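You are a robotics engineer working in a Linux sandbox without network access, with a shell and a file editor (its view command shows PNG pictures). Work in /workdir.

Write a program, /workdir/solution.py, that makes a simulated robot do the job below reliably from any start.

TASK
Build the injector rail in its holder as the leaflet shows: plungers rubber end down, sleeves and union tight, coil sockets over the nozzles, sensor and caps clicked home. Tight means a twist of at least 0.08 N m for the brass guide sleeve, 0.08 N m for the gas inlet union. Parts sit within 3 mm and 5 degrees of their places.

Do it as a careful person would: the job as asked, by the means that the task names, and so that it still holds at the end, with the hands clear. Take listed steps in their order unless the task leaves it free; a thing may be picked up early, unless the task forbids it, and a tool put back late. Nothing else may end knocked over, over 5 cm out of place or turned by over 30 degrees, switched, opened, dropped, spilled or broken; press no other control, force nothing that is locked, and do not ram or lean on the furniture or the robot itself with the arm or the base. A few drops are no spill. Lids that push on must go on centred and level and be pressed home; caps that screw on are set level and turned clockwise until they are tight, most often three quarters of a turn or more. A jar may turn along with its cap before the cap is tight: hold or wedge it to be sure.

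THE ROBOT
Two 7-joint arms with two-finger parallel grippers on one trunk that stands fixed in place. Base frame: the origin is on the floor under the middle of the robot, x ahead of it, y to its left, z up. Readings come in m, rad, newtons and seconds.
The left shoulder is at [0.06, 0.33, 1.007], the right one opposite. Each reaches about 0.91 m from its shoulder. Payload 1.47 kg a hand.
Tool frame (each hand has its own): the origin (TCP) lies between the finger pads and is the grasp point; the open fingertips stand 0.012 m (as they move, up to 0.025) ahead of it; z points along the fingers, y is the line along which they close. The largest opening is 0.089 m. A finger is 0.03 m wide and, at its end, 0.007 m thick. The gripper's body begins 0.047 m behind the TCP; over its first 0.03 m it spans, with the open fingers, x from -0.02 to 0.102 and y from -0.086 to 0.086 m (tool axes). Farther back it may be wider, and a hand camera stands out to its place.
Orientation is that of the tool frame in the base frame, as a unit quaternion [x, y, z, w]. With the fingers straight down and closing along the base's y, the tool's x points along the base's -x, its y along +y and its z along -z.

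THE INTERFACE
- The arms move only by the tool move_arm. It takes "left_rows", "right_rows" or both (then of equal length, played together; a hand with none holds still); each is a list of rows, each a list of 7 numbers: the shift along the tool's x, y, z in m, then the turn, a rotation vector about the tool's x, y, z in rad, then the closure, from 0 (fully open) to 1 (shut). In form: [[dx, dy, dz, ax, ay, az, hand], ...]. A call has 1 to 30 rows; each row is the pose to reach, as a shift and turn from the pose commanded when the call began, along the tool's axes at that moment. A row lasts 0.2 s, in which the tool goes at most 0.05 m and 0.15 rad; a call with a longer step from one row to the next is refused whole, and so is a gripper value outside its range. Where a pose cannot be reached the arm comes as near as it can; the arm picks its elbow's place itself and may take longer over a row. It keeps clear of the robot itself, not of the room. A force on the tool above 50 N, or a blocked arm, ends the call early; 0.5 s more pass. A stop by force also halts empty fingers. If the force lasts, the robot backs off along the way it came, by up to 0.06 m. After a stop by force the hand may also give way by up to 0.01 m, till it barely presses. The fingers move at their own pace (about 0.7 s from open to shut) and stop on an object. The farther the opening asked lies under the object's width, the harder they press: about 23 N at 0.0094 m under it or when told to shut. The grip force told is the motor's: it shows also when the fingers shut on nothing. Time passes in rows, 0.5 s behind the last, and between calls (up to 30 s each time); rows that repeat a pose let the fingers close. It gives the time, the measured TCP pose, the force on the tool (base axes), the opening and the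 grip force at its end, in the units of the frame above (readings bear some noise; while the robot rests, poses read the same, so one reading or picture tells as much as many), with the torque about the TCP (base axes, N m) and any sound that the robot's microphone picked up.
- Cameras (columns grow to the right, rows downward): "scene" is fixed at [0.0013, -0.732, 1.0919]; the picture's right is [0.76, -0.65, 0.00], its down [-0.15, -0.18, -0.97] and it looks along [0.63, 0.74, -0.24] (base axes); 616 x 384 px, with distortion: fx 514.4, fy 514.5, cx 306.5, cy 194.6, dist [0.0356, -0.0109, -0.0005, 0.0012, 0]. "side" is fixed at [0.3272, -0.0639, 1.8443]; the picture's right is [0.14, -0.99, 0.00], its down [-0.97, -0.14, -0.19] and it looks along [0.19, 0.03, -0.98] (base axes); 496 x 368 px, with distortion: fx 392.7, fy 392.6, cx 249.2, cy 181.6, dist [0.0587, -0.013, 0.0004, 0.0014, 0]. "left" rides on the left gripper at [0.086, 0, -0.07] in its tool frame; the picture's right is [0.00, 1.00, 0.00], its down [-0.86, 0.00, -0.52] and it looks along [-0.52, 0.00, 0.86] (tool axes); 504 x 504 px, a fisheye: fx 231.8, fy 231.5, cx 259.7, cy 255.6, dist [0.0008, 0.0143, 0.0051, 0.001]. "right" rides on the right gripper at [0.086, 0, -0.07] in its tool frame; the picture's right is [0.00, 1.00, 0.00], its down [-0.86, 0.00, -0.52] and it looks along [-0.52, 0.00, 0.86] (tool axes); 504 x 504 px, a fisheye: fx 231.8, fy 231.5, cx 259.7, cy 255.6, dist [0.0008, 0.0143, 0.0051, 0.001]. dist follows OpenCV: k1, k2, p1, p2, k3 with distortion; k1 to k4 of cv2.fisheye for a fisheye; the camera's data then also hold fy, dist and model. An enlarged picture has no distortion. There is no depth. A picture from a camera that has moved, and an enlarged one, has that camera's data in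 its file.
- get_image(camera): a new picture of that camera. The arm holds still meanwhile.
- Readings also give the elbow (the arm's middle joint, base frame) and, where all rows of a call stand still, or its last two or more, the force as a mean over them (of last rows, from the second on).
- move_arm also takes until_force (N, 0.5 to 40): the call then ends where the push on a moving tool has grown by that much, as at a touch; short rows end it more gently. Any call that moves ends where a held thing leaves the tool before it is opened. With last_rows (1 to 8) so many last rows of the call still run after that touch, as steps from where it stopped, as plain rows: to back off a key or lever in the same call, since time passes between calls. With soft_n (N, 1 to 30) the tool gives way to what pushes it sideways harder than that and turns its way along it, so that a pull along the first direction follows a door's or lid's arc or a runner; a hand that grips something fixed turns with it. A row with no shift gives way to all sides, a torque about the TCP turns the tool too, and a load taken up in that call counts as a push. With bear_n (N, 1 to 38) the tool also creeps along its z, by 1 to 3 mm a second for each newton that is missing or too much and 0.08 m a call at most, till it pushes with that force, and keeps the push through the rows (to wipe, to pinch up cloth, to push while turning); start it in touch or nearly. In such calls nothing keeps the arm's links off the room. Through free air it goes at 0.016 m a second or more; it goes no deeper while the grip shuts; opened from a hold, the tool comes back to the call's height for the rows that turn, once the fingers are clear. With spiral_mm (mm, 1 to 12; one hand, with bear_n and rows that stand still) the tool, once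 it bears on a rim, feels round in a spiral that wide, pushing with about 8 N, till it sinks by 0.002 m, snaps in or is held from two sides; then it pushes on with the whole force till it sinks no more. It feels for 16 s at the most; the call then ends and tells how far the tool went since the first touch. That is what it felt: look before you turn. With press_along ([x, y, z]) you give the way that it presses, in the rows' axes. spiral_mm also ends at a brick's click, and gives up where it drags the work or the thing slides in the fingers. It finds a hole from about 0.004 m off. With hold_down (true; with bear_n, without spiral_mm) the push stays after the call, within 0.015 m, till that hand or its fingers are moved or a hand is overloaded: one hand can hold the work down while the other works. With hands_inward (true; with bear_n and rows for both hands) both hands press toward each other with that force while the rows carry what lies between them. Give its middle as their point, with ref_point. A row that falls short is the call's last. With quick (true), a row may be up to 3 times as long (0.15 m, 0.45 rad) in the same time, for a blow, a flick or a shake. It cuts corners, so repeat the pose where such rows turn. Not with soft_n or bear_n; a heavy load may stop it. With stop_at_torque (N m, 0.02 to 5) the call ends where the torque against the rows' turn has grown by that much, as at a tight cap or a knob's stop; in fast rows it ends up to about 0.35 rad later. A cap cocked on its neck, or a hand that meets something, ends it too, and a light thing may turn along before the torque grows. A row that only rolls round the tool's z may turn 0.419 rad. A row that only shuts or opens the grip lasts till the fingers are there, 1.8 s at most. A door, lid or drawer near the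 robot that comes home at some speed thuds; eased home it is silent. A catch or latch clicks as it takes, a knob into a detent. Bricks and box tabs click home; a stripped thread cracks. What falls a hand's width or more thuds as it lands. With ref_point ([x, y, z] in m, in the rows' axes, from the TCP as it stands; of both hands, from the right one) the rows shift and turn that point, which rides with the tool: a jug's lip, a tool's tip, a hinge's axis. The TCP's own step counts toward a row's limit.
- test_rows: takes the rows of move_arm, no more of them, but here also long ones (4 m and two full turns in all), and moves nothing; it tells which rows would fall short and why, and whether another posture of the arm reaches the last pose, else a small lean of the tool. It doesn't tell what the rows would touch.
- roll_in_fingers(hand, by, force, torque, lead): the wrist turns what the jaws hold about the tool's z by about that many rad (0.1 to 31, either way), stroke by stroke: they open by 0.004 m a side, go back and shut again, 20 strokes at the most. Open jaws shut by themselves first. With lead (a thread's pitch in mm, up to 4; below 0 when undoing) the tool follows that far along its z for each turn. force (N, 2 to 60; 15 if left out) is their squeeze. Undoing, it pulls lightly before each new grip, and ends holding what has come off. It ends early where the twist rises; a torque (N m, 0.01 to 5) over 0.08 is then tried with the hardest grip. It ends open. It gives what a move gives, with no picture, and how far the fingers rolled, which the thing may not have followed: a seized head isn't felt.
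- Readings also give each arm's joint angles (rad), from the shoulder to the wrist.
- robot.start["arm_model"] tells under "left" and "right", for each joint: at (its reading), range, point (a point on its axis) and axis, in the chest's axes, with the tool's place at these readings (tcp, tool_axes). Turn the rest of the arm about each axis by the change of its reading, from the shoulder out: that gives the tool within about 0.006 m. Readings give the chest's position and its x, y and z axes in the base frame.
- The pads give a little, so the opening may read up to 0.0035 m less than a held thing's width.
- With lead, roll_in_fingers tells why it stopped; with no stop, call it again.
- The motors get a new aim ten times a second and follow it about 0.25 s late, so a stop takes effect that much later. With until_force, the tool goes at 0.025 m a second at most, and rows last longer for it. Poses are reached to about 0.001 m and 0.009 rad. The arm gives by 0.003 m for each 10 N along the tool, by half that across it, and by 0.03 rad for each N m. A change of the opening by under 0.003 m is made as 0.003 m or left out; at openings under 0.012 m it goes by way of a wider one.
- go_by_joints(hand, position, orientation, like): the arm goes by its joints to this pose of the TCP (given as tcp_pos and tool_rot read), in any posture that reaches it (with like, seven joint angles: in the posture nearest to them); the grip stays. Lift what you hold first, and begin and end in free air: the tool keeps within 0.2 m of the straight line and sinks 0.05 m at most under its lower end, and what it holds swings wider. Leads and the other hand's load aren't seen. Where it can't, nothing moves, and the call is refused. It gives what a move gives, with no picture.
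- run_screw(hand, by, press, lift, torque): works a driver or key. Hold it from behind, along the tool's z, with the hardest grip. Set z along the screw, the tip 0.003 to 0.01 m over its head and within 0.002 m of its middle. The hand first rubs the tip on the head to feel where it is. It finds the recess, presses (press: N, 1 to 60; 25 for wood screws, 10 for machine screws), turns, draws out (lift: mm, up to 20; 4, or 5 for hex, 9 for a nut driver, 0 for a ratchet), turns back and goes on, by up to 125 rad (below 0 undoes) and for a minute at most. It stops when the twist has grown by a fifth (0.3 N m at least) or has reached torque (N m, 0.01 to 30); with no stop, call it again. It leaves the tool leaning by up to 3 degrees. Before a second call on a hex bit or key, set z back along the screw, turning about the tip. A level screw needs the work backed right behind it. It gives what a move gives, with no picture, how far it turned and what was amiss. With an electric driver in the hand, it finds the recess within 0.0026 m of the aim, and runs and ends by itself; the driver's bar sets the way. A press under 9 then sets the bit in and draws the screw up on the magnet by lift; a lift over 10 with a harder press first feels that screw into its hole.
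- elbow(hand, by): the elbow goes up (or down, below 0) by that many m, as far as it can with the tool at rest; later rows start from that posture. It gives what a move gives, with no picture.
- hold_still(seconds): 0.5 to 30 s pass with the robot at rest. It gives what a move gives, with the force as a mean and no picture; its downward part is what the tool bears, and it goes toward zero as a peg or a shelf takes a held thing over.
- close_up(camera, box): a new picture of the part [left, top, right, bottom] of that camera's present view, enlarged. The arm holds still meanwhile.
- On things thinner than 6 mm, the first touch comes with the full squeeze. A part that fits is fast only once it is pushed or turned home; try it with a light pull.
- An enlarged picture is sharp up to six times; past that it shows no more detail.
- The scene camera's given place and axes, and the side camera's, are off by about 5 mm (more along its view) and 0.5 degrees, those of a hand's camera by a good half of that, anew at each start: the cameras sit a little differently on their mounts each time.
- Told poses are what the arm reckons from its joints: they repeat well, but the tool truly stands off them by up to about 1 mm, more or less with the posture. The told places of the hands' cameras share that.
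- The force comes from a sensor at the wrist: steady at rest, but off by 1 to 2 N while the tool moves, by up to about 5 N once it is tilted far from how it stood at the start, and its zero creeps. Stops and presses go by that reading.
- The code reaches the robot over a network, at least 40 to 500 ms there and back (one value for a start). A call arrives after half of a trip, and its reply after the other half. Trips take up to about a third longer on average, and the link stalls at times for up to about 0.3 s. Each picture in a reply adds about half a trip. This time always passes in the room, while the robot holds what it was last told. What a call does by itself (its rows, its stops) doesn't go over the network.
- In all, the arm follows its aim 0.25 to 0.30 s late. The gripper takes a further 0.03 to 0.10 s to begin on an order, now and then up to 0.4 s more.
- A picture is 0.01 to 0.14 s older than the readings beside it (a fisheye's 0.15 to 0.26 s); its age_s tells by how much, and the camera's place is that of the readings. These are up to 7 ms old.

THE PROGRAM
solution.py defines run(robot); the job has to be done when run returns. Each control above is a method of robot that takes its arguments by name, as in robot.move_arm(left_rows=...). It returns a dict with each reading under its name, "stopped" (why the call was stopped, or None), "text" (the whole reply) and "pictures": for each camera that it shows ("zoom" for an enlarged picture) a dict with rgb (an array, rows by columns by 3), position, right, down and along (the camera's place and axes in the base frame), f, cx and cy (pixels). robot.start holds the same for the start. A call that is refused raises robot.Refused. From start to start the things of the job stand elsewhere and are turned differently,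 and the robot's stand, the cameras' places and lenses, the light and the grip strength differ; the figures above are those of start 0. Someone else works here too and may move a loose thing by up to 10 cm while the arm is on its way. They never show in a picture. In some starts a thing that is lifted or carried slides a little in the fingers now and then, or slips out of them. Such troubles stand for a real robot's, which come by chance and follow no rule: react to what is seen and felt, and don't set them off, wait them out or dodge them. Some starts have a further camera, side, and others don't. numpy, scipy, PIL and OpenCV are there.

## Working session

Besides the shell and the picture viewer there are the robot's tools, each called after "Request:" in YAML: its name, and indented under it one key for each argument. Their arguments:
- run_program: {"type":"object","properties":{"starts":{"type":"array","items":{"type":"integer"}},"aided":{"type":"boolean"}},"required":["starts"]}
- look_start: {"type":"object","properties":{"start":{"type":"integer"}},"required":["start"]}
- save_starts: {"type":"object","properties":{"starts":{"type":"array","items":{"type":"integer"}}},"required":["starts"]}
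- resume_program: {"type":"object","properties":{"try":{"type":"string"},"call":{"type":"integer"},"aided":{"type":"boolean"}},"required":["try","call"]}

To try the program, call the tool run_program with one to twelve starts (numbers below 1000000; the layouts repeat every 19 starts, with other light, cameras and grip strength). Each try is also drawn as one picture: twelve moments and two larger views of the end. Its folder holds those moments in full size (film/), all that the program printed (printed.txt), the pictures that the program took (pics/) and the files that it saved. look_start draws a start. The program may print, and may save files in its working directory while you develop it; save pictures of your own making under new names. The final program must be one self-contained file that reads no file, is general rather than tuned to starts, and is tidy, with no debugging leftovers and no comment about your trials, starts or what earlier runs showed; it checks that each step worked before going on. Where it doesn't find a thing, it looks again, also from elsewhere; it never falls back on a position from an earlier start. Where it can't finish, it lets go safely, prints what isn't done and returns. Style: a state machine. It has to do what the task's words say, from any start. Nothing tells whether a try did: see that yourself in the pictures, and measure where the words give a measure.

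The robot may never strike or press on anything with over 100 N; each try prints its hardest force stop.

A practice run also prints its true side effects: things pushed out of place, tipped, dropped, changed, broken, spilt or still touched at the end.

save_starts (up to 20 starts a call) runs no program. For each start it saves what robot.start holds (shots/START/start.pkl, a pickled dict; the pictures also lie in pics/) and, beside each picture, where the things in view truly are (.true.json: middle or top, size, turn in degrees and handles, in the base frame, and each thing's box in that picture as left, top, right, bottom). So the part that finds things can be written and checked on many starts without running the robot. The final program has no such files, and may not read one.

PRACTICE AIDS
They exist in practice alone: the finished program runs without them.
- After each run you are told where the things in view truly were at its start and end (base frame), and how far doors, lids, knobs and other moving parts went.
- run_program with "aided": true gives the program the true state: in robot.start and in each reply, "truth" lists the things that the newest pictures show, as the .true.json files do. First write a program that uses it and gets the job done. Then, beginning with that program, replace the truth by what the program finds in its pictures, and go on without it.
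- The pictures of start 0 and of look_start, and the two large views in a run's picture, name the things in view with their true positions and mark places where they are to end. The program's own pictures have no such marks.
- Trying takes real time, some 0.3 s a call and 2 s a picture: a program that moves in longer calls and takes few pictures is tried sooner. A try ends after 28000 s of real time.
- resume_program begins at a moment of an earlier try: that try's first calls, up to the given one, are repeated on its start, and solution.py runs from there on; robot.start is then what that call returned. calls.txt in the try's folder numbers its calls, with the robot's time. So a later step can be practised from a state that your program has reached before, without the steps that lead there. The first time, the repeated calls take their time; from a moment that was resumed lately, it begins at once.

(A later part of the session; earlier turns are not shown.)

```bash
cd /workdir && cat src/f_*.py
```

```text
# ---------------------------------------------------------------- what is where

ON_A_FLOOR = np.array([5 * MM, 5 * MM, 0.7 * MM, 0.003, 0.003, 0.2])
IN_A_SEAT = np.array([1 * MM, 1 * MM, 2 * MM, 0.02, 0.02, 0.2])
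IN_ANY_POSE = np.array([4 * MM, 4 * MM, 4 * MM, 0.15, 0.15, 0.2])
DOUBTFUL, LIKELY, SURE = 0.1, 0.2, 0.33
EDGES_BY_CHANCE = 0.35


def upright_prism(mask, z0, z1):
    """The convex outline of a mask over the bench, as a solid between two heights."""
    hull = cv2.approxPolyDP(cv2.convexHull(cv2.findNonZero(mask.astype(np.uint8))), 2, True)[:, 0]
    return Solid(*(map_points(hull[:, 1], hull[:, 0]) / MM + UP * z for z in (z0, z1)))


class Scene:
    """The bench with the things on it. Its top is at z = 0."""

    def __init__(self):
        self.things = []
        self.bench = None
        self.seats = [Seat(step, place, self) for step in STEPS for place in step.places]

    def all(self, kind):
        return [thing for thing in self.things if thing.kind is kind]

    def missing(self):
        return [kind for kind in KINDS if len(self.all(kind)) < kind.count]

    def built(self):
        """The parts that are home, the rail first."""
        return [seat.part for seat in self.seats if seat.part]

    def loose(self):
        return [thing for thing in self.things if thing.kind in (RAIL, *SMALL_PARTS) and thing not in self.built()]

    def outline_bench(self, views):
        """Widens the outline of the bench by what the views show of it."""
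        agreement = colour_map(views, ["bench"], 0.0)
        top = cv2.morphologyEx((agreement > 0.5).astype(np.uint8), cv2.MORPH_OPEN, np.ones((9, 9)))
        if top.any():
            known = [self.bench.corners[np.unique(self.bench.solids[0].faces)] / MM] if self.bench else []
            self.bench = Shape(bench=[Solid(upright_prism(top, -1000, 1000).corners / MM, *known)])

    def find_leaflet(self, views):
        """The leaflet is the broadest white on the bench; its foot is the straight edge that faces the robot."""
        agreement = colour_map(views, ["steel"], 0.0)
        rows, columns = np.nonzero(agreement > 0.2)
        paper = np.zeros(agreement.shape, np.uint8)
        paper[rows, columns] = self.bench.distance(map_points(rows, columns)) < 0
        paper = cv2.morphologyEx(cv2.morphologyEx(paper, cv2.MORPH_CLOSE, np.ones((5, 5))), cv2.MORPH_OPEN, np.ones((5, 5)))
        count, labels, sizes, _ = cv2.connectedComponentsWithStats(paper)
        if count < 2 or sizes[1:, cv2.CC_STAT_AREA].max() * MAP_PITCH ** 2 < 0.012:
            return
        paper = labels == 1 + np.argmax(sizes[1:, cv2.CC_STAT_AREA])
        rows = np.flatnonzero(paper.any(1))
        front = paper[rows].argmax(1)
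        apart = len(rows) // 3
        slope = np.median((front[apart:] - front[:-apart]) / apart)
        offset = np.median(front - slope * rows)
        ends = rows[np.abs(front - slope * rows - offset) < 3][[0, -1]]
        right, left = map_points(ends, slope * ends + offset)
        guess = Thing(LEAFLET, Pose((left + right) / 2, turn(UP * heading(right - left))))
        self.add(fit_edges(guess, views, ON_A_FLOOR, reach=12 * MM)[0], views)

    def outline_clutter(self, views):
        """Adds whatever large things the views have left unexplained, to keep clear of."""
        agreement = colour_map(views, ["bench"], 10 * MM)
        other = cv2.morphologyEx((agreement < -0.2).astype(np.uint8), cv2.MORPH_CLOSE, np.ones((5, 5)))
        count, labels = cv2.connectedComponents(cv2.morphologyEx(other, cv2.MORPH_OPEN, np.ones((27, 27))))
        for label in range(1, count):
            spread = other & cv2.dilate((labels == label).astype(np.uint8), np.ones((25, 25)))
            self.add(Thing(Kind("clutter", 0, Shape(spacing=5, steel=[upright_prism(spread, 0, 25)])), Pose()), views)

    def add(self, thing, views):
        self.things.append(thing)
        for view in views:
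            view.explain(thing)

    def explain(self, views):
        """Blanks what the views show of known things and of the room round the bench."""
        for view in views:
            pixels = grid(*(np.arange(2, size, 4) for size in view.size[::-1]))[:, ::-1].astype(float)
            beyond = (self.bench.distance(view.on_bench(pixels)) > -4 * MM).reshape(-1, (view.size[0] + 1) // 4)
            view.likeness[:, cv2.resize(beyond.astype(np.uint8), tuple(view.size)) > 0] = 0
            for thing in self.things:
                view.explain(thing)

    def forget_moved(self, views):
        """Drops the loose things in whose place the views show something else."""
        for thing in self.loose() + self.all(BLOCK):
            showing = [view for view in views if view.holds(view.project(thing.pose.to_world(thing.shape.corners))).all()]
            if len(showing) > 1 and colour_agreement(thing.shape, thing.pose, np.zeros((1, 3)), showing)[1][0] < -0.4:
                self.things.remove(thing)

    def floor(self, kind, rest, spot):
        """The height on which a part would rest at a spot."""
        floors = [0.0]
        for thing in self.things if kind in SMALL_PARTS else ():
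            x, y, _ = np.abs(thing.pose.to_local(spot)) / MM
            if thing.kind is BLOCK and x < 90 and y < 26:
                slim = kind in (PLUNGER, SENSOR) and abs(rest.axis[2]) > 0.9
                in_hole = slim and np.hypot(np.subtract(BLOCK_HOLES, x), y).min() < 7
                floors.append(BLOCK_HOLE_FLOOR + 2 * (kind is SENSOR) if in_hole else BLOCK_HEIGHT)
            elif thing.kind is RAIL and x < 120 and y < 17:
                floors.append(round(thing.pose.p[2] / MM) + RAIL_HEIGHT)
            elif thing.kind is HOLDER and x < 150 and y < 31.2:
                floors.append(HOLDER_FLOOR)
        return max(floors) * MM

    @staticmethod
    def hints(kind, rest, views):
        """Spots at which the views show a kind's colours, at the height that they have in this rest."""
        points, normals, colours = kind.shape.skin
        top = normals @ rest.R[2] > 0.4
        points = rest.to_world(points[top])
        width = points[:, :2].std(0).mean() / MAP_PITCH
        spots = []
        for lift in (0, 9 * MM) if kind is PLUNGER and rest is kind.rests[0] else (0,):
            agreement = colour_map(views, set(colours[top]), points[:, 2].mean() + lift)
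            smooth = cv2.GaussianBlur(np.maximum(agreement, 0), (0, 0), 0.6 * width)
            peaks = (smooth == cv2.dilate(smooth, np.ones((2 * int(width) + 3,) * 2))) & (smooth > 0.2)
            coloured = map_points(*np.nonzero(agreement > 0.5))
            for spot in map_points(*np.nonzero(peaks))[np.argsort(-smooth[peaks])[:2 * kind.count + 2]]:
                for _ in range(0 if kind in SMALL_PARTS else 4):
                    spot = np.vstack([spot, coloured[np.linalg.norm(coloured - spot, axis=1) < kind.shape.radius]]).mean(0)
                if all(np.linalg.norm(spot - other) > 5 * MM for other in spots):
                    spots.append(spot)
        return spots

    def guesses(self, kind, views):
        """Poses in which a kind's colours fit the views, with how much they account for; the best first."""
        guesses = []
        for rest in kind.rests:
            for spot in self.hints(kind, rest, views):
                near = views_of(spot + rest.to_world(kind.shape.corners), views, 6 if kind in SMALL_PARTS else 12)
                around = np.c_[grid(*[(-7 * MM, 0, 7 * MM)] * 2), np.zeros(9)] + spot
                yaws = [0.0] if kind.turned and abs(rest.axis[2]) > 0.9 else np.arange(18) * np.pi / 9
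                for floor in {self.floor(kind, rest, point) for point in around}:
                    starts = [Pose(spot + UP * floor, turn(UP * yaw)) @ rest for yaw in yaws]
                    total, agreement, pose = match_colours(kind.shape, starts, near)
                    if agreement > 0.2:
                        guesses.append((total, Thing(kind, pose), rest, floor, near))
        return sorted(guesses, key=lambda guess: -guess[0])

    def exposure(self, thing, views):
        """How much of a thing the views show together, up to 1."""
        points = thing.pose.to_world(thing.shape.cloud[::20])
        return min(1.0, sum(in_sight(view, points, thing, self.things).mean() for view in views))

    def fitted(self, guess, views, spread):
        """How sure it is that the views show a guess, and the guess moved onto its edges."""
        thing, share = fit_edges(guess, views[:5], spread, reach=7 * MM + guess.shape.radius / 60, covers=self.things)
        agreement = colour_agreement(thing.shape, thing.pose, np.zeros((1, 3)), views)[1][0]
        return share * max(agreement, 0) ** 0.5 * self.exposure(thing, views), thing

    def finds_at_rest(self, kind, views):
        """Fitted things of a kind that rest on something level, each with how sure it is."""
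        finds = []
        for total, guess, rest, floor, near in self.guesses(kind, views):
            if any(sureness > 0.3 and total < 0.75 * other_total and np.linalg.norm(other.middle - guess.middle) < 0.015
                   for sureness, other, other_total in finds):
                continue
            ways = 1 if kind.turned and abs(rest.axis[2]) > 0.9 else 4 if kind is COIL else 2
            for _ in range(ways):
                guess.pose = guess.pose.turned(turn(UP * 2 * np.pi / ways), guess.middle)
                sureness, thing = self.fitted(guess, near, ON_A_FLOOR)
                if abs(self.floor(kind, rest, thing.middle) - floor) < MM:
                    finds.append((sureness, thing, total))
        return [find[:2] for find in finds]

    def finds_anyhow(self, kind, views):
        """Fitted things of a kind in any pose and at any height, for a part that has fallen onto something."""
        shape, heights = kind.shape, np.arange(6, 95, 8) * MM
        width = np.ptp(shape.corners, axis=0).min() / MAP_PITCH / 3
        maps = np.array([cv2.GaussianBlur(colour_map(views, set(shape.colours), height), (0, 0), width)
                         for height in heights])
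        layer, row, column = np.unravel_index(np.argmax(maps), maps.shape)
        if maps.max() < 0.15:
            return []
        spot = map_points([row], [column])[0]
        coloured = map_points(*np.nonzero(maps[layer] > 0.6 * maps.max()))
        for _ in range(4):
            spot = coloured[np.linalg.norm(coloured - spot, axis=1) < shape.radius].mean(0)
        spot[2] = heights[layer] - (RAIL_HEIGHT / 2 * MM if kind is RAIL else 0)
        angles = grid(np.arange(12) * 30, np.arange(5) * 45, [0] if kind.turned else np.arange(4) * 90)
        turns = Rotation.from_euler("ZYZ", angles[(angles[:, 1] % 180 > 0) | (angles[:, 2] == 0)], True).as_matrix()
        starts = [Pose(spot - axes @ shape.middle, axes) for axes in turns]
        shifts = grid(*[(-5 * MM, 0, 5 * MM)] * 3)
        starts.sort(key=lambda start: -colour_agreement(shape, start, shifts, views)[0].max())
        finds = [self.fitted(Thing(kind, match_colours(shape, [start], views, free=True)[2]), views, IN_ANY_POSE)
                 for start in starts[:24]]
        finds = [self.fitted(thing, views, IN_ANY_POSE) for _, thing in sorted(finds, key=lambda find: -find[0])[:5]]
        return [(0.9 * sureness, thing) for sureness, thing in finds if thing.bottom > -2 * MM]

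    def finds_on_rail(self, kind, views):
        """Steel does not stand out from the rail by its colour. So a steel part that stands in an open seat or
        lies on top of the rail is sought by its edges alone."""
        rail = self.seats[0].part
        if not rail or kind not in (PLUNGER, UNION):
            return []
        standing = [seat.pose @ Pose(UP * seat.slack) for seat in self.seats if seat.kind is kind and not seat.part]
        lying = [rail.pose @ Pose(np.array([x, y, RAIL_HEIGHT]) * MM, turn(UP * yaw)) @ kind.rests[1]
                 for x, y, yaw in grid(np.arange(-115, 116, 10), (-10, 0, 10), np.arange(17) * 2 * np.pi / 17)]
        fits = [fit_edges(guess, near, ON_A_FLOOR, reach=7 * MM, covers=self.things)
                for guess in (Thing(kind, pose) for pose in lying)
                if (near := views_of(guess.middle[None], views, 2)) and not self.overlaps(guess)]
        guesses = [Thing(kind, pose) for pose in standing] + [fit[0] for fit in sorted(fits, key=lambda fit: -fit[1])[:20]]
        fits = [fit_edges(guess, views, IN_ANY_POSE / 2, covers=self.things) for guess in guesses]
        return [(share * self.exposure(thing, views) - EDGES_BY_CHANCE, thing) for thing, share in fits]

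    def search(self, views, kinds, least=LIKELY, anyhow=False):
        """Adds the missing things of these kinds that the explained views show at least so surely.
        Gives the places of finds that are less sure."""
        doubts = []
        for kind in (kind for kind in kinds if kind in self.missing()):
            finds = self.finds_at_rest(kind, views)
            if anyhow and not any(sureness > 0.55 for sureness, _ in finds):
                finds += self.finds_anyhow(kind, views) + self.finds_on_rail(kind, views)
            for sureness, thing in sorted(finds, key=lambda find: -find[0]):
                if sureness > least and kind in self.missing() and not self.overlaps(thing):
                    thing.pose = right_way_round(thing, views_of(thing.middle[None], views, 6), self.things)
                    self.add(thing, views)
                elif sureness > DOUBTFUL:
                    doubts.append(thing.middle)
        return doubts

    def overlaps(self, thing):
        core = thing.middle + 0.7 * (thing.pose.to_world(thing.shape.cloud[::7]) - thing.middle)
        return any(other.shape.distance(other.pose.to_local(core)).min() < -MM for other in self.things
                   if other.kind is not BLOCK or thing.kind not in (PLUNGER, SENSOR))

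    def blockers(self, shape, pose, margin, besides=()):
        """The things that come within a margin of a shape at this pose."""
        corners = pose.to_world(shape.corners)
        low, high = corners.min(0) - margin, corners.max(0) + margin
        for thing in self.things:
            if thing not in besides and np.linalg.norm(thing.middle - np.clip(thing.middle, low, high)) < thing.shape.radius:
                points = thing.pose.to_world(thing.shape.cloud)
                points = points[((points > low) & (points < high)).all(1)]
                if len(points) and shape.distance(pose.to_local(points)).min() < margin:
                    yield thing

    def fits(self, shape, pose, margin, besides=(), above_bench=0.8 * MM):
        return (pose.to_world(shape.corners)[:, 2].min() > above_bench
                and not any(self.blockers(shape, pose, margin, besides)))

    def hand_fits(self, arm, tool, opening, margin, besides=(), above_bench=0.8 * MM):
        wrist = Pose(arm.posture(tool.p, tool.R)[3])
        return (self.fits(hand_shape(opening), tool, margin, besides, above_bench)
                and self.fits(WRIST, wrist, 10 * MM, above_bench=10 * MM))

    def has_room(self, shape, pose, moving):
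        """Whether a shape would rest well within the bench and clear of all but the thing that is being moved."""
        return (self.bench.distance(pose.to_world(shape.corners)).max() < -0.02
                and not any(self.blockers(shape, pose, 0.02, [moving])))

    def free_spots(self, besides):
        """Spots on the near part of the bench, each with the room that there is round it."""
        spots = grid(np.arange(0.3, 0.7, 0.02), np.arange(-0.5, 0.51, 0.02), [0.0])
        room = -self.bench.distance(spots)
        for thing in self.things:
            if thing not in besides:
                points = thing.pose.to_world(thing.shape.cloud[::9])[:, :2]
                room = np.minimum(room, cKDTree(points).query(spots[:, :2])[0])
        return spots, room
```

```bash
cd /workdir && cat src/g_*.py
```

```text
# ---------------------------------------------------------------- planning how to move a part

LEANS = np.radians([0, 10, -10, 20, -20, 25, -25, 30, -30, 35, -35, 40, -40, 45, 50, 55, 60, 65, 70])
PAD_HALF_WIDTH, BITE = 15 * MM, 6 * MM
# The lean, offset, skew and bite of grips: the usual ones, and those that are left for a part in a tight corner.
STANCES = np.vstack([grid(LEANS, [0], [0], [BITE]),
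                     grid(np.radians([0, 5, -5, 10, -10]), (-0.45, 0.45, -0.75, 0.75), [0], [BITE]),
                     grid(np.radians([0, 15, -15, 30, -30, 45, 60]), [0], (-0.2, 0.2, -0.4, 0.4), [BITE])])
ODD_STANCES = grid(LEANS, (0, -0.5, 0.5, -0.85, 0.85), (0, -0.25, 0.25, -0.5, 0.5, -0.7, 0.7), (BITE, 2.5 * MM))
HAND_MARGIN, STANDOFF, HOVER = 1.8 * MM, 35 * MM, 16 * MM
UPRIGHT = np.radians(10)


@dataclass
class Grip:
    """A way to hold a part: which of its jaws, with the tool at this yaw, leaning with the camera up (or down),
    with the pads offset toward their edge (at 1), turned from the jaws by a skew that shutting takes out,
    and reaching under them by the bite."""
    hand: Arm
    jaws: int
    yaw: float
    lean: float = 0.0
    offset: float = 0.0
    skew: float = 0.0
    bite: float = BITE
    opening: float = 0.0
    cost: float = 0.0

    def width(self, thing):
        """What the fingers have to span, which is more where they are not square to the thing."""
        closing, width, _ = thing.kind.jaws[self.jaws]
        slope = 0.0 if closing is None else abs(thing.pose.R[2] @ closing)
        return width + (max(slope - 0.12, 0) + abs(self.skew)) * 2 * PAD_HALF_WIDTH

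    @property
    def plain(self):
        return not self.offset and not self.skew

    def awkwardness(self, kind):
        return ((kind.jaws[self.jaws][0] is UP) + 0.1 * self.jaws + 3 * (self.jaws >= kind.usual_jaws)
                + 0.6 * abs(self.lean) + 2.2 * abs(self.offset) + 6 * abs(self.skew) + (self.bite < BITE))

    def tool(self, thing):
        """Puts the pads' lowest corner under the middle of the jaws, and turns the yaw to suit the thing."""
        closing, width, middle = thing.kind.jaws[self.jaws]
        yaw = min(grip_yaws(thing, closing, self.yaw), key=lambda yaw: -np.cos(yaw - self.yaw), default=self.yaw)
        yaw += self.skew
        contact = thing.pose.to_world(middle)
        drop = np.clip(contact[2] - max(thing.bottom, 0) - 2.4 * MM, 2 * MM, self.bite)
        slope, side = np.tan(abs(self.lean)) + 1e-6, 1 if self.lean >= 0 else -1
        ahead, behind = min(drop / slope, 2 * PAD_HALF_WIDTH), drop * slope
        aside = side * (ahead - behind) / 2 + self.offset * (ahead + behind) / 2
        axes = tool_axes(yaw) @ turn(EY * self.lean)
        corner = (-side * PAD_HALF_WIDTH, 0, finger_tip(width) - MM)
        return Pose(contact - UP * drop + level(yaw) * aside - axes @ corner, axes)


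@dataclass
class Transfer:
    """Takes a thing with a grip and brings it to a goal: its seat, or a spot on the bench on the way there."""
    thing: Thing
    grip: Grip
    goal: Pose
    tool_at_goal: Pose
    seat: Seat = None


def grip_yaws(thing, closing, first=0.0):
    """The yaws of the tool at which the fingers close level along a direction of the thing."""
    if closing is None and abs(thing.pose.axis[2]) > np.cos(UPRIGHT):
        return first + np.arange(24) * np.pi / 12
    if closing is None:
        return heading(thing.pose.axis) + np.array([0, np.pi])
    direction = thing.pose.R @ closing
    return heading(direction) + np.array([-0.5, 0.5]) * np.pi if abs(direction[2]) < 0.6 else np.array([])


def quarter_turns_left(thing):
    return int(np.ceil((thing.tilt - UPRIGHT) / np.radians(115)))


def spot_before(seat):
    """Where a part is best set down on its way to a seat."""
    return np.array([min(seat.pose.p[0] - 0.13, 0.47), 0.7 * seat.pose.p[1], 0])


def strain_under(hand, tools, lift):
    """The strain of a hand at these tool poses and a little over them."""
    places, axes = np.array([tool.p for tool in tools]), np.array([tool.R for tool in tools])
    return (hand.strain(places, axes) + hand.strain(places + UP * lift, axes)) / 2


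class Planner:
    """Finds the first transfer of the shortest chain of them that gets a part to its seat."""

    def __init__(self, scene, hands):
        self.scene, self.hands = scene, hands
        self.banned = []
        self.moving = self.spots = self.room = None

    def next_transfer(self, seats):
        """A transfer toward filling one of these seats, which are all for the same kind; None if there is none."""
        loose = self.scene.loose()
        parts = sorted((thing for thing in loose if thing.kind is seats[0].kind),
                       key=lambda part: min(np.linalg.norm(part.middle - hand.pose.p) for hand in self.hands))
        for seat in seats:
            for thing in self.scene.blockers(seat.kind.shape, seat.pose, 3 * MM):
                if seat.holds(thing) and (transfer := self.chain(thing, [seat], 0)):
                    return transfer
                in_the_way = thing in loose and thing.kind is not RAIL and not (thing in parts and len(seats) == 1)
                if in_the_way and not seat.covered and (transfer := self.put_aside(thing, seat)):
                    return transfer
        parts = [part for part in parts if not any(seat.covered and seat.holds(part) for seat in seats)]
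        for relays in range(4):
            for part in parts:
                if transfer := self.chain(part, seats, relays):
                    return transfer
        for part in parts:
            for thing in self.scene.blockers(part.shape, part.pose, 50 * MM, [part]):
                if thing in loose and (transfer := self.put_aside(thing, seats[0])):
                    return transfer
        return next(filter(None, (self.rescue(part, seats[0]) for part in parts)), None)

    def begin(self, thing):
        self.moving = thing
        self.spots, self.room = self.scene.free_spots([thing])

    def chain(self, part, seats, relays):
        self.begin(part)
        return self.first_link(part, seats, relays)

    def put_aside(self, thing, seat):
        self.begin(thing)
        return next(self.relays(thing, seat, raising=False), None)

    def rescue(self, thing, seat):
        """A transfer by any grip at all that gets a thing out of a tight corner."""
        self.begin(thing)
        for grip, tool in self.grips(thing, lambda _: 0.0, ODD_STANCES):
            for transfer in self.put_downs(thing, grip, tool, np.eye(3), spot_before(seat), anyhow=True):
                return transfer
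        return None

    def first_link(self, thing, seats, relays):
        """The first transfer of a chain that has so many relays, or None."""
        if relays == 0:
            return self.to_seat(thing, seats)
        turns = quarter_turns_left(thing)
        nearest = min(seats, key=lambda seat: np.linalg.norm(seat.pose.p - thing.middle))
        for raising in [True] * (0 < turns <= relays) + [False] * (turns < relays):
            for transfer in self.relays(thing, nearest, raising):
                if self.first_link(Thing(thing.kind, transfer.goal).settled(), seats, relays - 1):
                    return transfer
        return None

    def is_banned(self, hand, tool):
        return any(hand is other and np.linalg.norm(tool.p - pose.p) < 0.02
                   and np.linalg.norm(turn_vector(tool.R.T @ pose.R)) < 0.3 for other, pose in self.banned)

    def opening_for(self, grip, thing, tool):
        """How wide the fingers can be round a thing, coming from above; None if there is no room."""
        width = grip.width(thing)
        local = (tool.inverse() @ thing.pose).to_world(thing.shape.cloud)
        if self.is_banned(grip.hand, tool) or hand_shape(width + 3 * MM).distance(local).min() < 0.7 * MM:
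            return None
        for play in (14 * MM, 8 * MM, 4.5 * MM):
            if all(self.scene.hand_fits(grip.hand, tool.shifted(UP * lift), opening, HAND_MARGIN, [self.moving])
                   for lift, opening in ((0, width + play), (0, width), (15 * MM, width + play))):
                return width + play
        return None

    def grips(self, thing, penalty, stances=STANCES):
        """The grips that the hands reach and have room for, the easiest first; penalty adds to their cost."""
        options = []
        for hand in self.hands:
            grips = [Grip(hand, jaws, yaw, *stance) for jaws, (closing, _, _) in enumerate(thing.kind.jaws)
                     for yaw in grip_yaws(thing, closing) for stance in stances]
            all_round = thing.kind.turned and abs(thing.pose.axis[2]) > np.cos(UPRIGHT)
            grips = [grip for grip in grips if penalty(grip) < np.inf and not (all_round and grip.skew)]
            if grips and np.linalg.norm(thing.middle - hand.shoulder) < 0.93:
                tools, here = [grip.tool(thing) for grip in grips], hand.pose
                for grip, tool, strain in zip(grips, tools, strain_under(hand, tools, STANDOFF)):
                    detour = np.linalg.norm(tool.p - here.p) + 0.05 * np.linalg.norm(turn_vector(tool.R.T @ here.R))
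                    grip.cost = strain + grip.awkwardness(thing.kind) + detour + penalty(grip)
                    options.append((grip, tool))
        tight = []
        for grip, tool in sorted((pair for pair in options if pair[0].cost < np.inf), key=lambda pair: pair[0].cost):
            grip.opening = self.opening_for(grip, thing, tool)
            if grip.opening and grip.opening < grip.width(thing) + 7 * MM:
                tight.append((grip, tool))
            elif grip.opening:
                yield grip, tool
        yield from tight

    def seatings(self, hand, thing, seats, hold):
        """The ways in which a hand reaches the seats with a thing held so, as (cost, seat, tool); the easiest first."""
        spins = np.arange(24) * np.pi / 12 if thing.kind.turned else [0]
        ways = [(seat, seat.pose @ Pose(R=turn(UP * spin)) @ hold.inverse()) for seat in seats for spin in spins]
        strains = strain_under(hand, [tool for _, tool in ways], seats[0].depth + HOVER)
        start = thing.pose @ hold.inverse()
        return sorted(((strain + 2 * np.linalg.norm(tool.p - hand.shoulder) + 0.1 * np.linalg.norm(turn_vector(tool.R.T @ start.R)),
                        seat, tool) for (seat, tool), strain in zip(ways, strains) if strain < np.inf), key=lambda way: way[0])

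    def to_seat(self, thing, seats):
        """A transfer straight to a seat, with the fingers pointing down."""
        if thing.tilt > UPRIGHT:
            return None
        easiest, usable = {}, range(2 if thing.kind is COIL and seats[0].holds(thing) else 1)
        for hand in self.hands:
            grips = [Grip(hand, jaws, yaw) for jaws in usable for yaw in grip_yaws(thing, thing.kind.jaws[jaws][0])]
            holds = [grip.tool(thing).inverse() @ thing.pose for grip in grips[:1 if thing.kind.turned else None]]
            costs = [way[0] for hold in holds for way in self.seatings(hand, thing, seats, hold)]
            easiest[hand] = min(costs, default=np.inf)

        def penalty(grip):
            return np.inf if grip.lean or not grip.plain or grip.jaws not in usable else easiest[grip.hand]

        for grip, tool in self.grips(thing, penalty):
            hold = tool.inverse() @ thing.pose
            for _, seat, there in self.seatings(grip.hand, thing, seats, hold) if easiest[grip.hand] < np.inf else ():
                if (not self.is_banned(grip.hand, there)
                        and self.scene.hand_fits(grip.hand, there, grip.width(thing) + seat.room, 0.0, [self.moving])):
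                    return Transfer(thing, grip, there @ hold, there, seat)
            if thing.kind.turned:
                easiest[grip.hand] = np.inf
        return None

    def raised(self, thing, tool):
        """The turns about the closing direction that bring a held thing a quarter turn nearer to upright.
        The rail, and a slim part on its head, are only tilted until they will tip over by themselves."""
        if thing.kind is RAIL:
            return [turn(0.6 * turn_vector(shortest_turn(thing.pose.axis, UP)))]
        if abs(tool.R[:, 1] @ thing.pose.axis) > 0.2:
            return []
        if quarter_turns_left(thing) > 1:
            return [turn(tool.R[:, 1] * side * (0.5 if thing.kind in (CAP, COIL) else 0.3) * np.pi) for side in (1, -1)]
        return [shortest_turn(thing.pose.axis, UP)]

    def put_downs(self, thing, grip, tool, swing, near, anyhow=False):
        """For each yaw, a transfer to the best free spot, with the thing swung; the easiest first.
        Unless it is to go down anyhow, it must not fall far from the fingers."""
        thing_there = Thing(thing.kind, thing.pose.turned(swing, thing.middle))
        shift = -thing_there.middle * (1, 1, 0) - UP * thing_there.bottom
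        pose, tool = thing_there.pose.shifted(shift), tool.turned(swing, thing.middle).shifted(shift)
        lowest = tool.to_world(hand_shape(grip.width(thing)).corners)[:, 2].min()
        fall = max(0.0, 1.2 * MM - lowest)
        too_far = fall > {CAP: 10 * MM, COIL: 4 * MM}.get(thing.kind, 0.3 * MM)
        if (too_far or -tool.axis[2] < np.cos(LEANS[-1] + 0.03)) and not anyhow:
            return
        roomy = self.room > min(thing.shape.radius + 25 * MM, 0.06)
        spots = self.spots[roomy] + UP * fall
        detour = (2 * np.linalg.norm(spots - near, axis=1) + 0.7 * np.linalg.norm(spots - thing.middle, axis=1)
                  - 8 * np.minimum(self.room[roomy] - thing.shape.radius, 0.06))
        options = []
        for yaw in np.arange(-6, 6) * np.pi / 6:
            spin = turn(UP * yaw)
            costs = detour + 0.08 * abs(yaw) + grip.hand.strain(spots + spin @ tool.p, spin @ tool.R)
            order = np.argsort(costs)[:np.isfinite(costs).sum()]
            if len(order):
                options.append((costs[order[0]], [Pose(spots[i], spin) for i in order[:40:4]]))
        for _, places in sorted(options, key=lambda option: option[0]):
            for place in places:
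                there = place @ tool
                if (not self.is_banned(grip.hand, there) and self.scene.has_room(thing.shape, place @ pose, self.moving)
                        and self.scene.hand_fits(grip.hand, there, grip.width(thing) + 14 * MM, 8 * MM, [self.moving])):
                    yield Transfer(thing, grip, place @ pose, there)
                    break

    def relays(self, thing, seat, raising):
        """Transfers to spots on the bench before a seat, which raise the thing or keep its tilt."""
        def penalty(grip):
            if not raising:
                return 0.0
            lean = abs(grip.lean)
            return np.inf if lean < least_lean or not grip.plain else 1.2 * abs(lean - best_lean) - 0.6 * lean

        least_lean, best_lean = np.radians({RAIL: (0, 0), CAP: (62, 70)}.get(thing.kind, (22, 45)))
        served = set()
        for grip, tool in self.grips(thing, penalty):
            for swing in () if grip.hand in served else self.raised(thing, tool) if raising else [np.eye(3)]:
                for transfer in islice(self.put_downs(thing, grip, tool, swing, spot_before(seat)), 3 if thing.kind.turned else 12):
                    served.add(grip.hand)
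                    yield transfer
            if len(served) == len(self.hands):
                return
```

```bash
cd /workdir && cat src/h_*.py
```

```text
# ---------------------------------------------------------------- what a hand can do

CLEARANCES, DETOURS, TRAVEL_MARGIN = (0.065, 0.09, 0.115, 0.16), (0, 0.06, 0.15, 0.25), 12 * MM
FAINT, SEEN, WELL_SEEN = 0.2, 0.45, 0.72
IN_THE_FINGERS = np.array([1 * MM, 0.4 * MM, 1.5 * MM, 0.008, 0.04, 0.01])
BOLTED = np.array([2 * MM, 2 * MM, 1 * MM, 0.001, 0.001, 0.004])
PARK = (0.3, 0.52, 0.32, 1.3, 0, 0)
# Where the left hand goes to see its half of the bench: x, y, z, yaw and the lean about x and y. The right mirrors it.
SURVEY = (
    (0.40, 0.12, 0.28, 0.5, 0, 0), (0.55, 0.06, 0.28, 0.1, 0, 0), (0.62, 0.12, 0.28, 0.3, 0, -0.15),
    (0.68, 0.32, 0.28, 0.4, 0, -0.15), (0.64, 0.44, 0.28, 0.9, 0, 0), (0.45, 0.42, 0.28, 0.8, 0, 0),
    (0.46, 0.42, 0.24, 1.9, 0.35, 0), (0.42, 0.40, 0.28, 3.0, 0, 0), (0.55, 0.42, 0.28, 4.4, 0, 0),
    (0.50, 0.22, 0.24, 4.6, -0.35, 0), (0.42, 0.14, 0.28, 3.4, 0, 0), (0.45, 0.25, 0.24, 2.0, 0, 0.3),
    (0.52, 0.28, 0.28, 0.8, 0, 0))


class NoWay(Setback):
    """A hand cannot get to a goal."""


class Lost(Setback):
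    """A part is not where it was."""

    def __init__(self, thing, how):
        super().__init__(f"a {thing.kind.name} {how}")
        self.thing = thing


class Slipped(Lost):
    """A part has left the fingers."""


class Hand(Arm):
    """An arm at work in the scene, with its camera and the load that it holds."""

    def __init__(self, robot, hand, readings, scene):
        super().__init__(robot, hand, readings)
        self.scene, self.eye = scene, Eye(self, robot.start["pictures"][hand])
        self.load = self.hold = self.load_width = None
        self.sounds = ""

    def call(self, control, **arguments):
        reply = super().call(control, **arguments)
        self.sounds += reply.get("heard") or ""
        if self.load:
            self.load.pose = self.pose @ self.hold
            if self.width < 0.6 * self.load_width:
                dropped, self.load = self.load, None
                raise Slipped(dropped, "slipped out of the fingers")
        return reply

    # ------------------------------------------------------------ moving through free air

    def go(self, *goals):
        step = 0.03 if self.load else 0.045
        reply = self.follow(self.route(goals), step)
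        if not reply["stopped"] and not self.is_at(goals[-1]) and np.linalg.norm(self.pose.p - goals[-1].p) < 0.02:
            reply = self.follow(self.route(goals[-1:]), step)
        if reply["stopped"] or not self.is_at(goals[-1]):
            raise Setback(f"the {self.hand} hand did not get to its goal: {reply['stopped'] or 'out of reach'}")

    def lowest(self, tool):
        """The height of the lowest point of the hand and its load at a tool pose."""
        corners = hand_shape(self.width).corners
        if self.load:
            corners = np.vstack([corners, self.hold.to_world(self.load.shape.corners)])
        return tool.to_world(corners)[:, 2].min()

    def raised(self, tool, clearance):
        """The pose over a tool pose that is so far clear of the bench, drawn in as far as the arm needs it."""
        tool = tool.shifted(UP * max(0.0, clearance - self.lowest(tool)))
        while self.posture(tool.p, tool.R)[0] < 0.005:
            tool = tool.shifted(unit((self.shoulder - tool.p) * (1, 1, 0)) * 3 * MM)
        return tool

    def clears(self, tool, margin=TRAVEL_MARGIN):
        return (self.scene.hand_fits(self, tool, self.width, margin, [self.load])
                and (not self.load or self.scene.fits(self.load.shape, tool @ self.hold, margin, [self.load])))

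    def drawn_in(self, tool, distance, clearance):
        """A pose nearer to the robot, where the leaflet is out of the way; the nearer, the less it leans."""
        yaw, lean = yaw_and_lean(tool.R)
        place = tool.p - EX * np.clip(tool.p[0] - 0.4, 0, distance)
        return self.raised(Pose(place, tool_axes(yaw, lean * (1 - distance / DETOURS[-1]))), clearance)

    def way_to(self, goal):
        """The corners of a way up, across and down to a goal that is clear and that the joints allow, or None."""
        for detour in DETOURS:
            for clearance in CLEARANCES:
                up, over = (self.raised(pose, clearance) for pose in (self.pose, goal))
                corners = [up, *(self.drawn_in(end, detour, clearance) for end in (up, over) if detour), over, goal]
                across = [up, *between(up, self.route(corners[:-1])[1:], 0.025)]
                if all(self.lowest(pose) > 0.8 * CLEARANCES[0] and self.clears(pose) for pose in across):
                    if self.can_follow(self.route(corners)):
                        return corners
                    break
        return None

    def hub(self, tool):
        """The pose high over the bench's near side that leads to a tool pose, with the fingers down."""
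        foot = self.shoulder * (1, 1, 0)
        outward = unit(np.array([max(tool.p[0], 0.5), tool.p[1], 0]) - foot)
        return Pose(foot + 0.42 * outward + 0.25 * UP, tool_axes(yaw_and_lean(tool.R)[0]))

    def swing_to(self, station):
        """Gets well clear of the bench, then goes by the joints to a station as high, which untwists the arm."""
        if self.lowest(self.pose) < CLEARANCES[-1]:
            hub = self.hub(self.pose)
            if corners := self.way_to(hub):
                self.go(*corners)
            else:
                self.feel(self.raised(self.pose, CLEARANCES[-1]), Pose(hub.p, self.pose.R), force=8, step=5 * MM)
        if self.lowest(self.pose) < CLEARANCES[-2]:
            raise NoWay(f"the {self.hand} hand cannot get clear of the bench")
        self.go_by_joints(station)

    def travel(self, goal):
        """Goes to a goal; where there is no way from here, from a fresh posture."""
        here = self.pose
        if np.linalg.norm((goal.p - here.p)[:2]) < 8 * MM and np.linalg.norm(turn_vector(here.R.T @ goal.R)) < 0.2:
            return self.go(goal)
        corners = self.way_to(goal)
        if not corners:
            self.swing_to(self.hub(goal))
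            corners = self.way_to(goal)
        if not corners:
            raise NoWay(f"the {self.hand} hand finds no free way")
        return self.go(*corners)

    def station(self, x, y, z, yaw, lean_x, lean_y):
        return Pose((x, y * self.side, z), tool_axes(yaw * self.side, (lean_x * self.side, lean_y, 0)))

    def park(self):
        """Goes to the side of the bench and untwists the arm."""
        station = self.station(*PARK)
        if not self.is_at(station) and (corners := self.way_to(station)):
            self.go(*corners)
        if self.twist > 0.3 or not self.is_at(station):
            self.swing_to(station)

    def rise(self, height):
        """Goes straight up, as far as the arm reaches."""
        self.follow([self.pose.shifted(UP * max(height, 0))], 0.015)

    # ------------------------------------------------------------ touching

    def feel(self, *goals, force, step=4 * MM):
        """Moves gently through the goals and tells whether a touch has ended the move."""
        return bool(self.follow(goals, step, until_force=force)["stopped"])

    def spiral(self, force):
        """Feels round for the hole on whose rim the load bears, and pushes the load in."""
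        self.call("move_arm", **self.rows([self.pose] * 3), bear_n=force, spiral_mm=3.5)

    def grasp(self, thing, grip):
        """Shuts the fingers, which centre the thing and square it."""
        closing, width, middle = thing.kind.jaws[grip.jaws]
        self.set_opening(0.0)
        if not width - 2.5 * MM < self.width < grip.width(thing) + (8 if thing.askew else 2.5) * MM:
            self.set_opening(grip.opening)
            raise Lost(thing, "is not between the fingers")
        hold = self.pose.inverse() @ thing.pose
        if (thing.askew or grip.skew) and self.width < width + MM:
            across = EY - hold.axis * hold.axis[1] if closing is None else hold.R @ closing
            hold = hold.turned(shortest_turn(across, EY * np.sign(across[1])), hold.to_world(middle))
        self.hold = hold.shifted(-EY * hold.to_world(middle)[1])
        self.load, self.load_width = thing, self.width

    def release(self, play):
        self.load = None
        self.set_opening(self.load_width + play)
        if abs(self.pose.R[2, 1]) > 0.5:
            self.follow([self.pose @ Pose(-UP * STANDOFF)], 5 * MM)

    # ------------------------------------------------------------ looking

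    def survey(self, shift):
        views = []
        for station in SURVEY:
            self.go(self.station(*station).shifted(shift))
            views.append(self.eye.wide_view())
        return views

    def views_round(self, spot, radius):
        """Pictures of the bench round a spot, from three sides or as near to them as the hand gets."""
        inward, views = unit((self.shoulder - spot) * (1, 1, 0)), []
        for swing in (-1.3, 0, 1.3):
            tools = [Pose(spot * (1, 1, 0) + UP * 0.2 + inward * back, tool_axes(heading(inward) + swing))
                     for back in (*np.arange(0, 0.4, 0.02), -0.05, -0.1, -0.15)]
            for tool in islice((tool for tool in tools if self.strain(tool.p, tool.R) < 1 and self.clears(tool)), 1):
                with suppress(NoWay):
                    self.travel(tool)
                    views.append(self.eye.close_view(spot, radius))
        return views

    def look_at(self, thing, border=10 * MM):
        return self.eye.close_view(thing.middle, thing.shape.radius + border)

    def measure(self, thing, views, spread=None, starts=None, axes=np.eye(3), reach=5 * MM):
        """Updates a thing's pose from the best of the starts, if the views show it; tells whether they do."""
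        if spread is None:
            spread = IN_ANY_POSE / 2 if thing.askew else ON_A_FLOOR
        covers, best, best_share = [other for other in self.scene.things if other is not thing], None, 0.0
        for start in starts or [thing.pose]:
            fitted, share = fit_edges(Thing(thing.kind, start), views, spread, axes, reach, covers)
            if share > best_share + 0.05:
                best, best_share = fitted, share
            if best_share > WELL_SEEN:
                break
        if best_share > SEEN:
            thing.pose = best.pose
        return best_share > SEEN

    def turn_round(self, thing, views):
        """Corrects a thing that was taken the wrong way round, and tells whether it was."""
        before, thing.pose = thing.pose, right_way_round(thing, views, self.scene.things)
        return thing.pose is not before

    def measure_load(self, views):
        """Finds how the load sits in the fingers, where it may have slid or swung; tells whether it is seen."""
        tool, load = self.pose, self.load
        pads = tool.to_world(UP * (finger_tip(self.width) - 8 * MM))
        starts = [load.pose.turned(turn(tool.R[:, 1] * swing), pads).shifted(tool.axis * slide * MM)
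                  for swing in (0, 0.2, -0.2) for slide in (0, 6, -6, 12)]
        seen = self.measure(load, views, IN_THE_FINGERS, starts, tool.R, 4 * MM)
        self.hold = tool.inverse() @ load.pose
        return seen

    def measure_work(self, views):
        """Updates where the holder and all that is built in it stand, as this hand sees them."""
        work = [*self.scene.built(), *self.scene.all(HOLDER)]
        riders = [part for part in work[1:-1] if views_of(part.pose.to_world(part.shape.corners), views, 1)]
        covers = [thing for thing in self.scene.things if thing not in (work[0], *riders)]
        fitted, share = fit_edges(work[0], views, BOLTED, reach=5 * MM, covers=covers, riders=riders)
        motion = fitted.pose @ work[0].pose.inverse()
        seen = share > (FAINT if fitted.kind is HOLDER else SEEN)
        for thing in work if seen else ():
            thing.pose = motion @ thing.pose
        return seen
```

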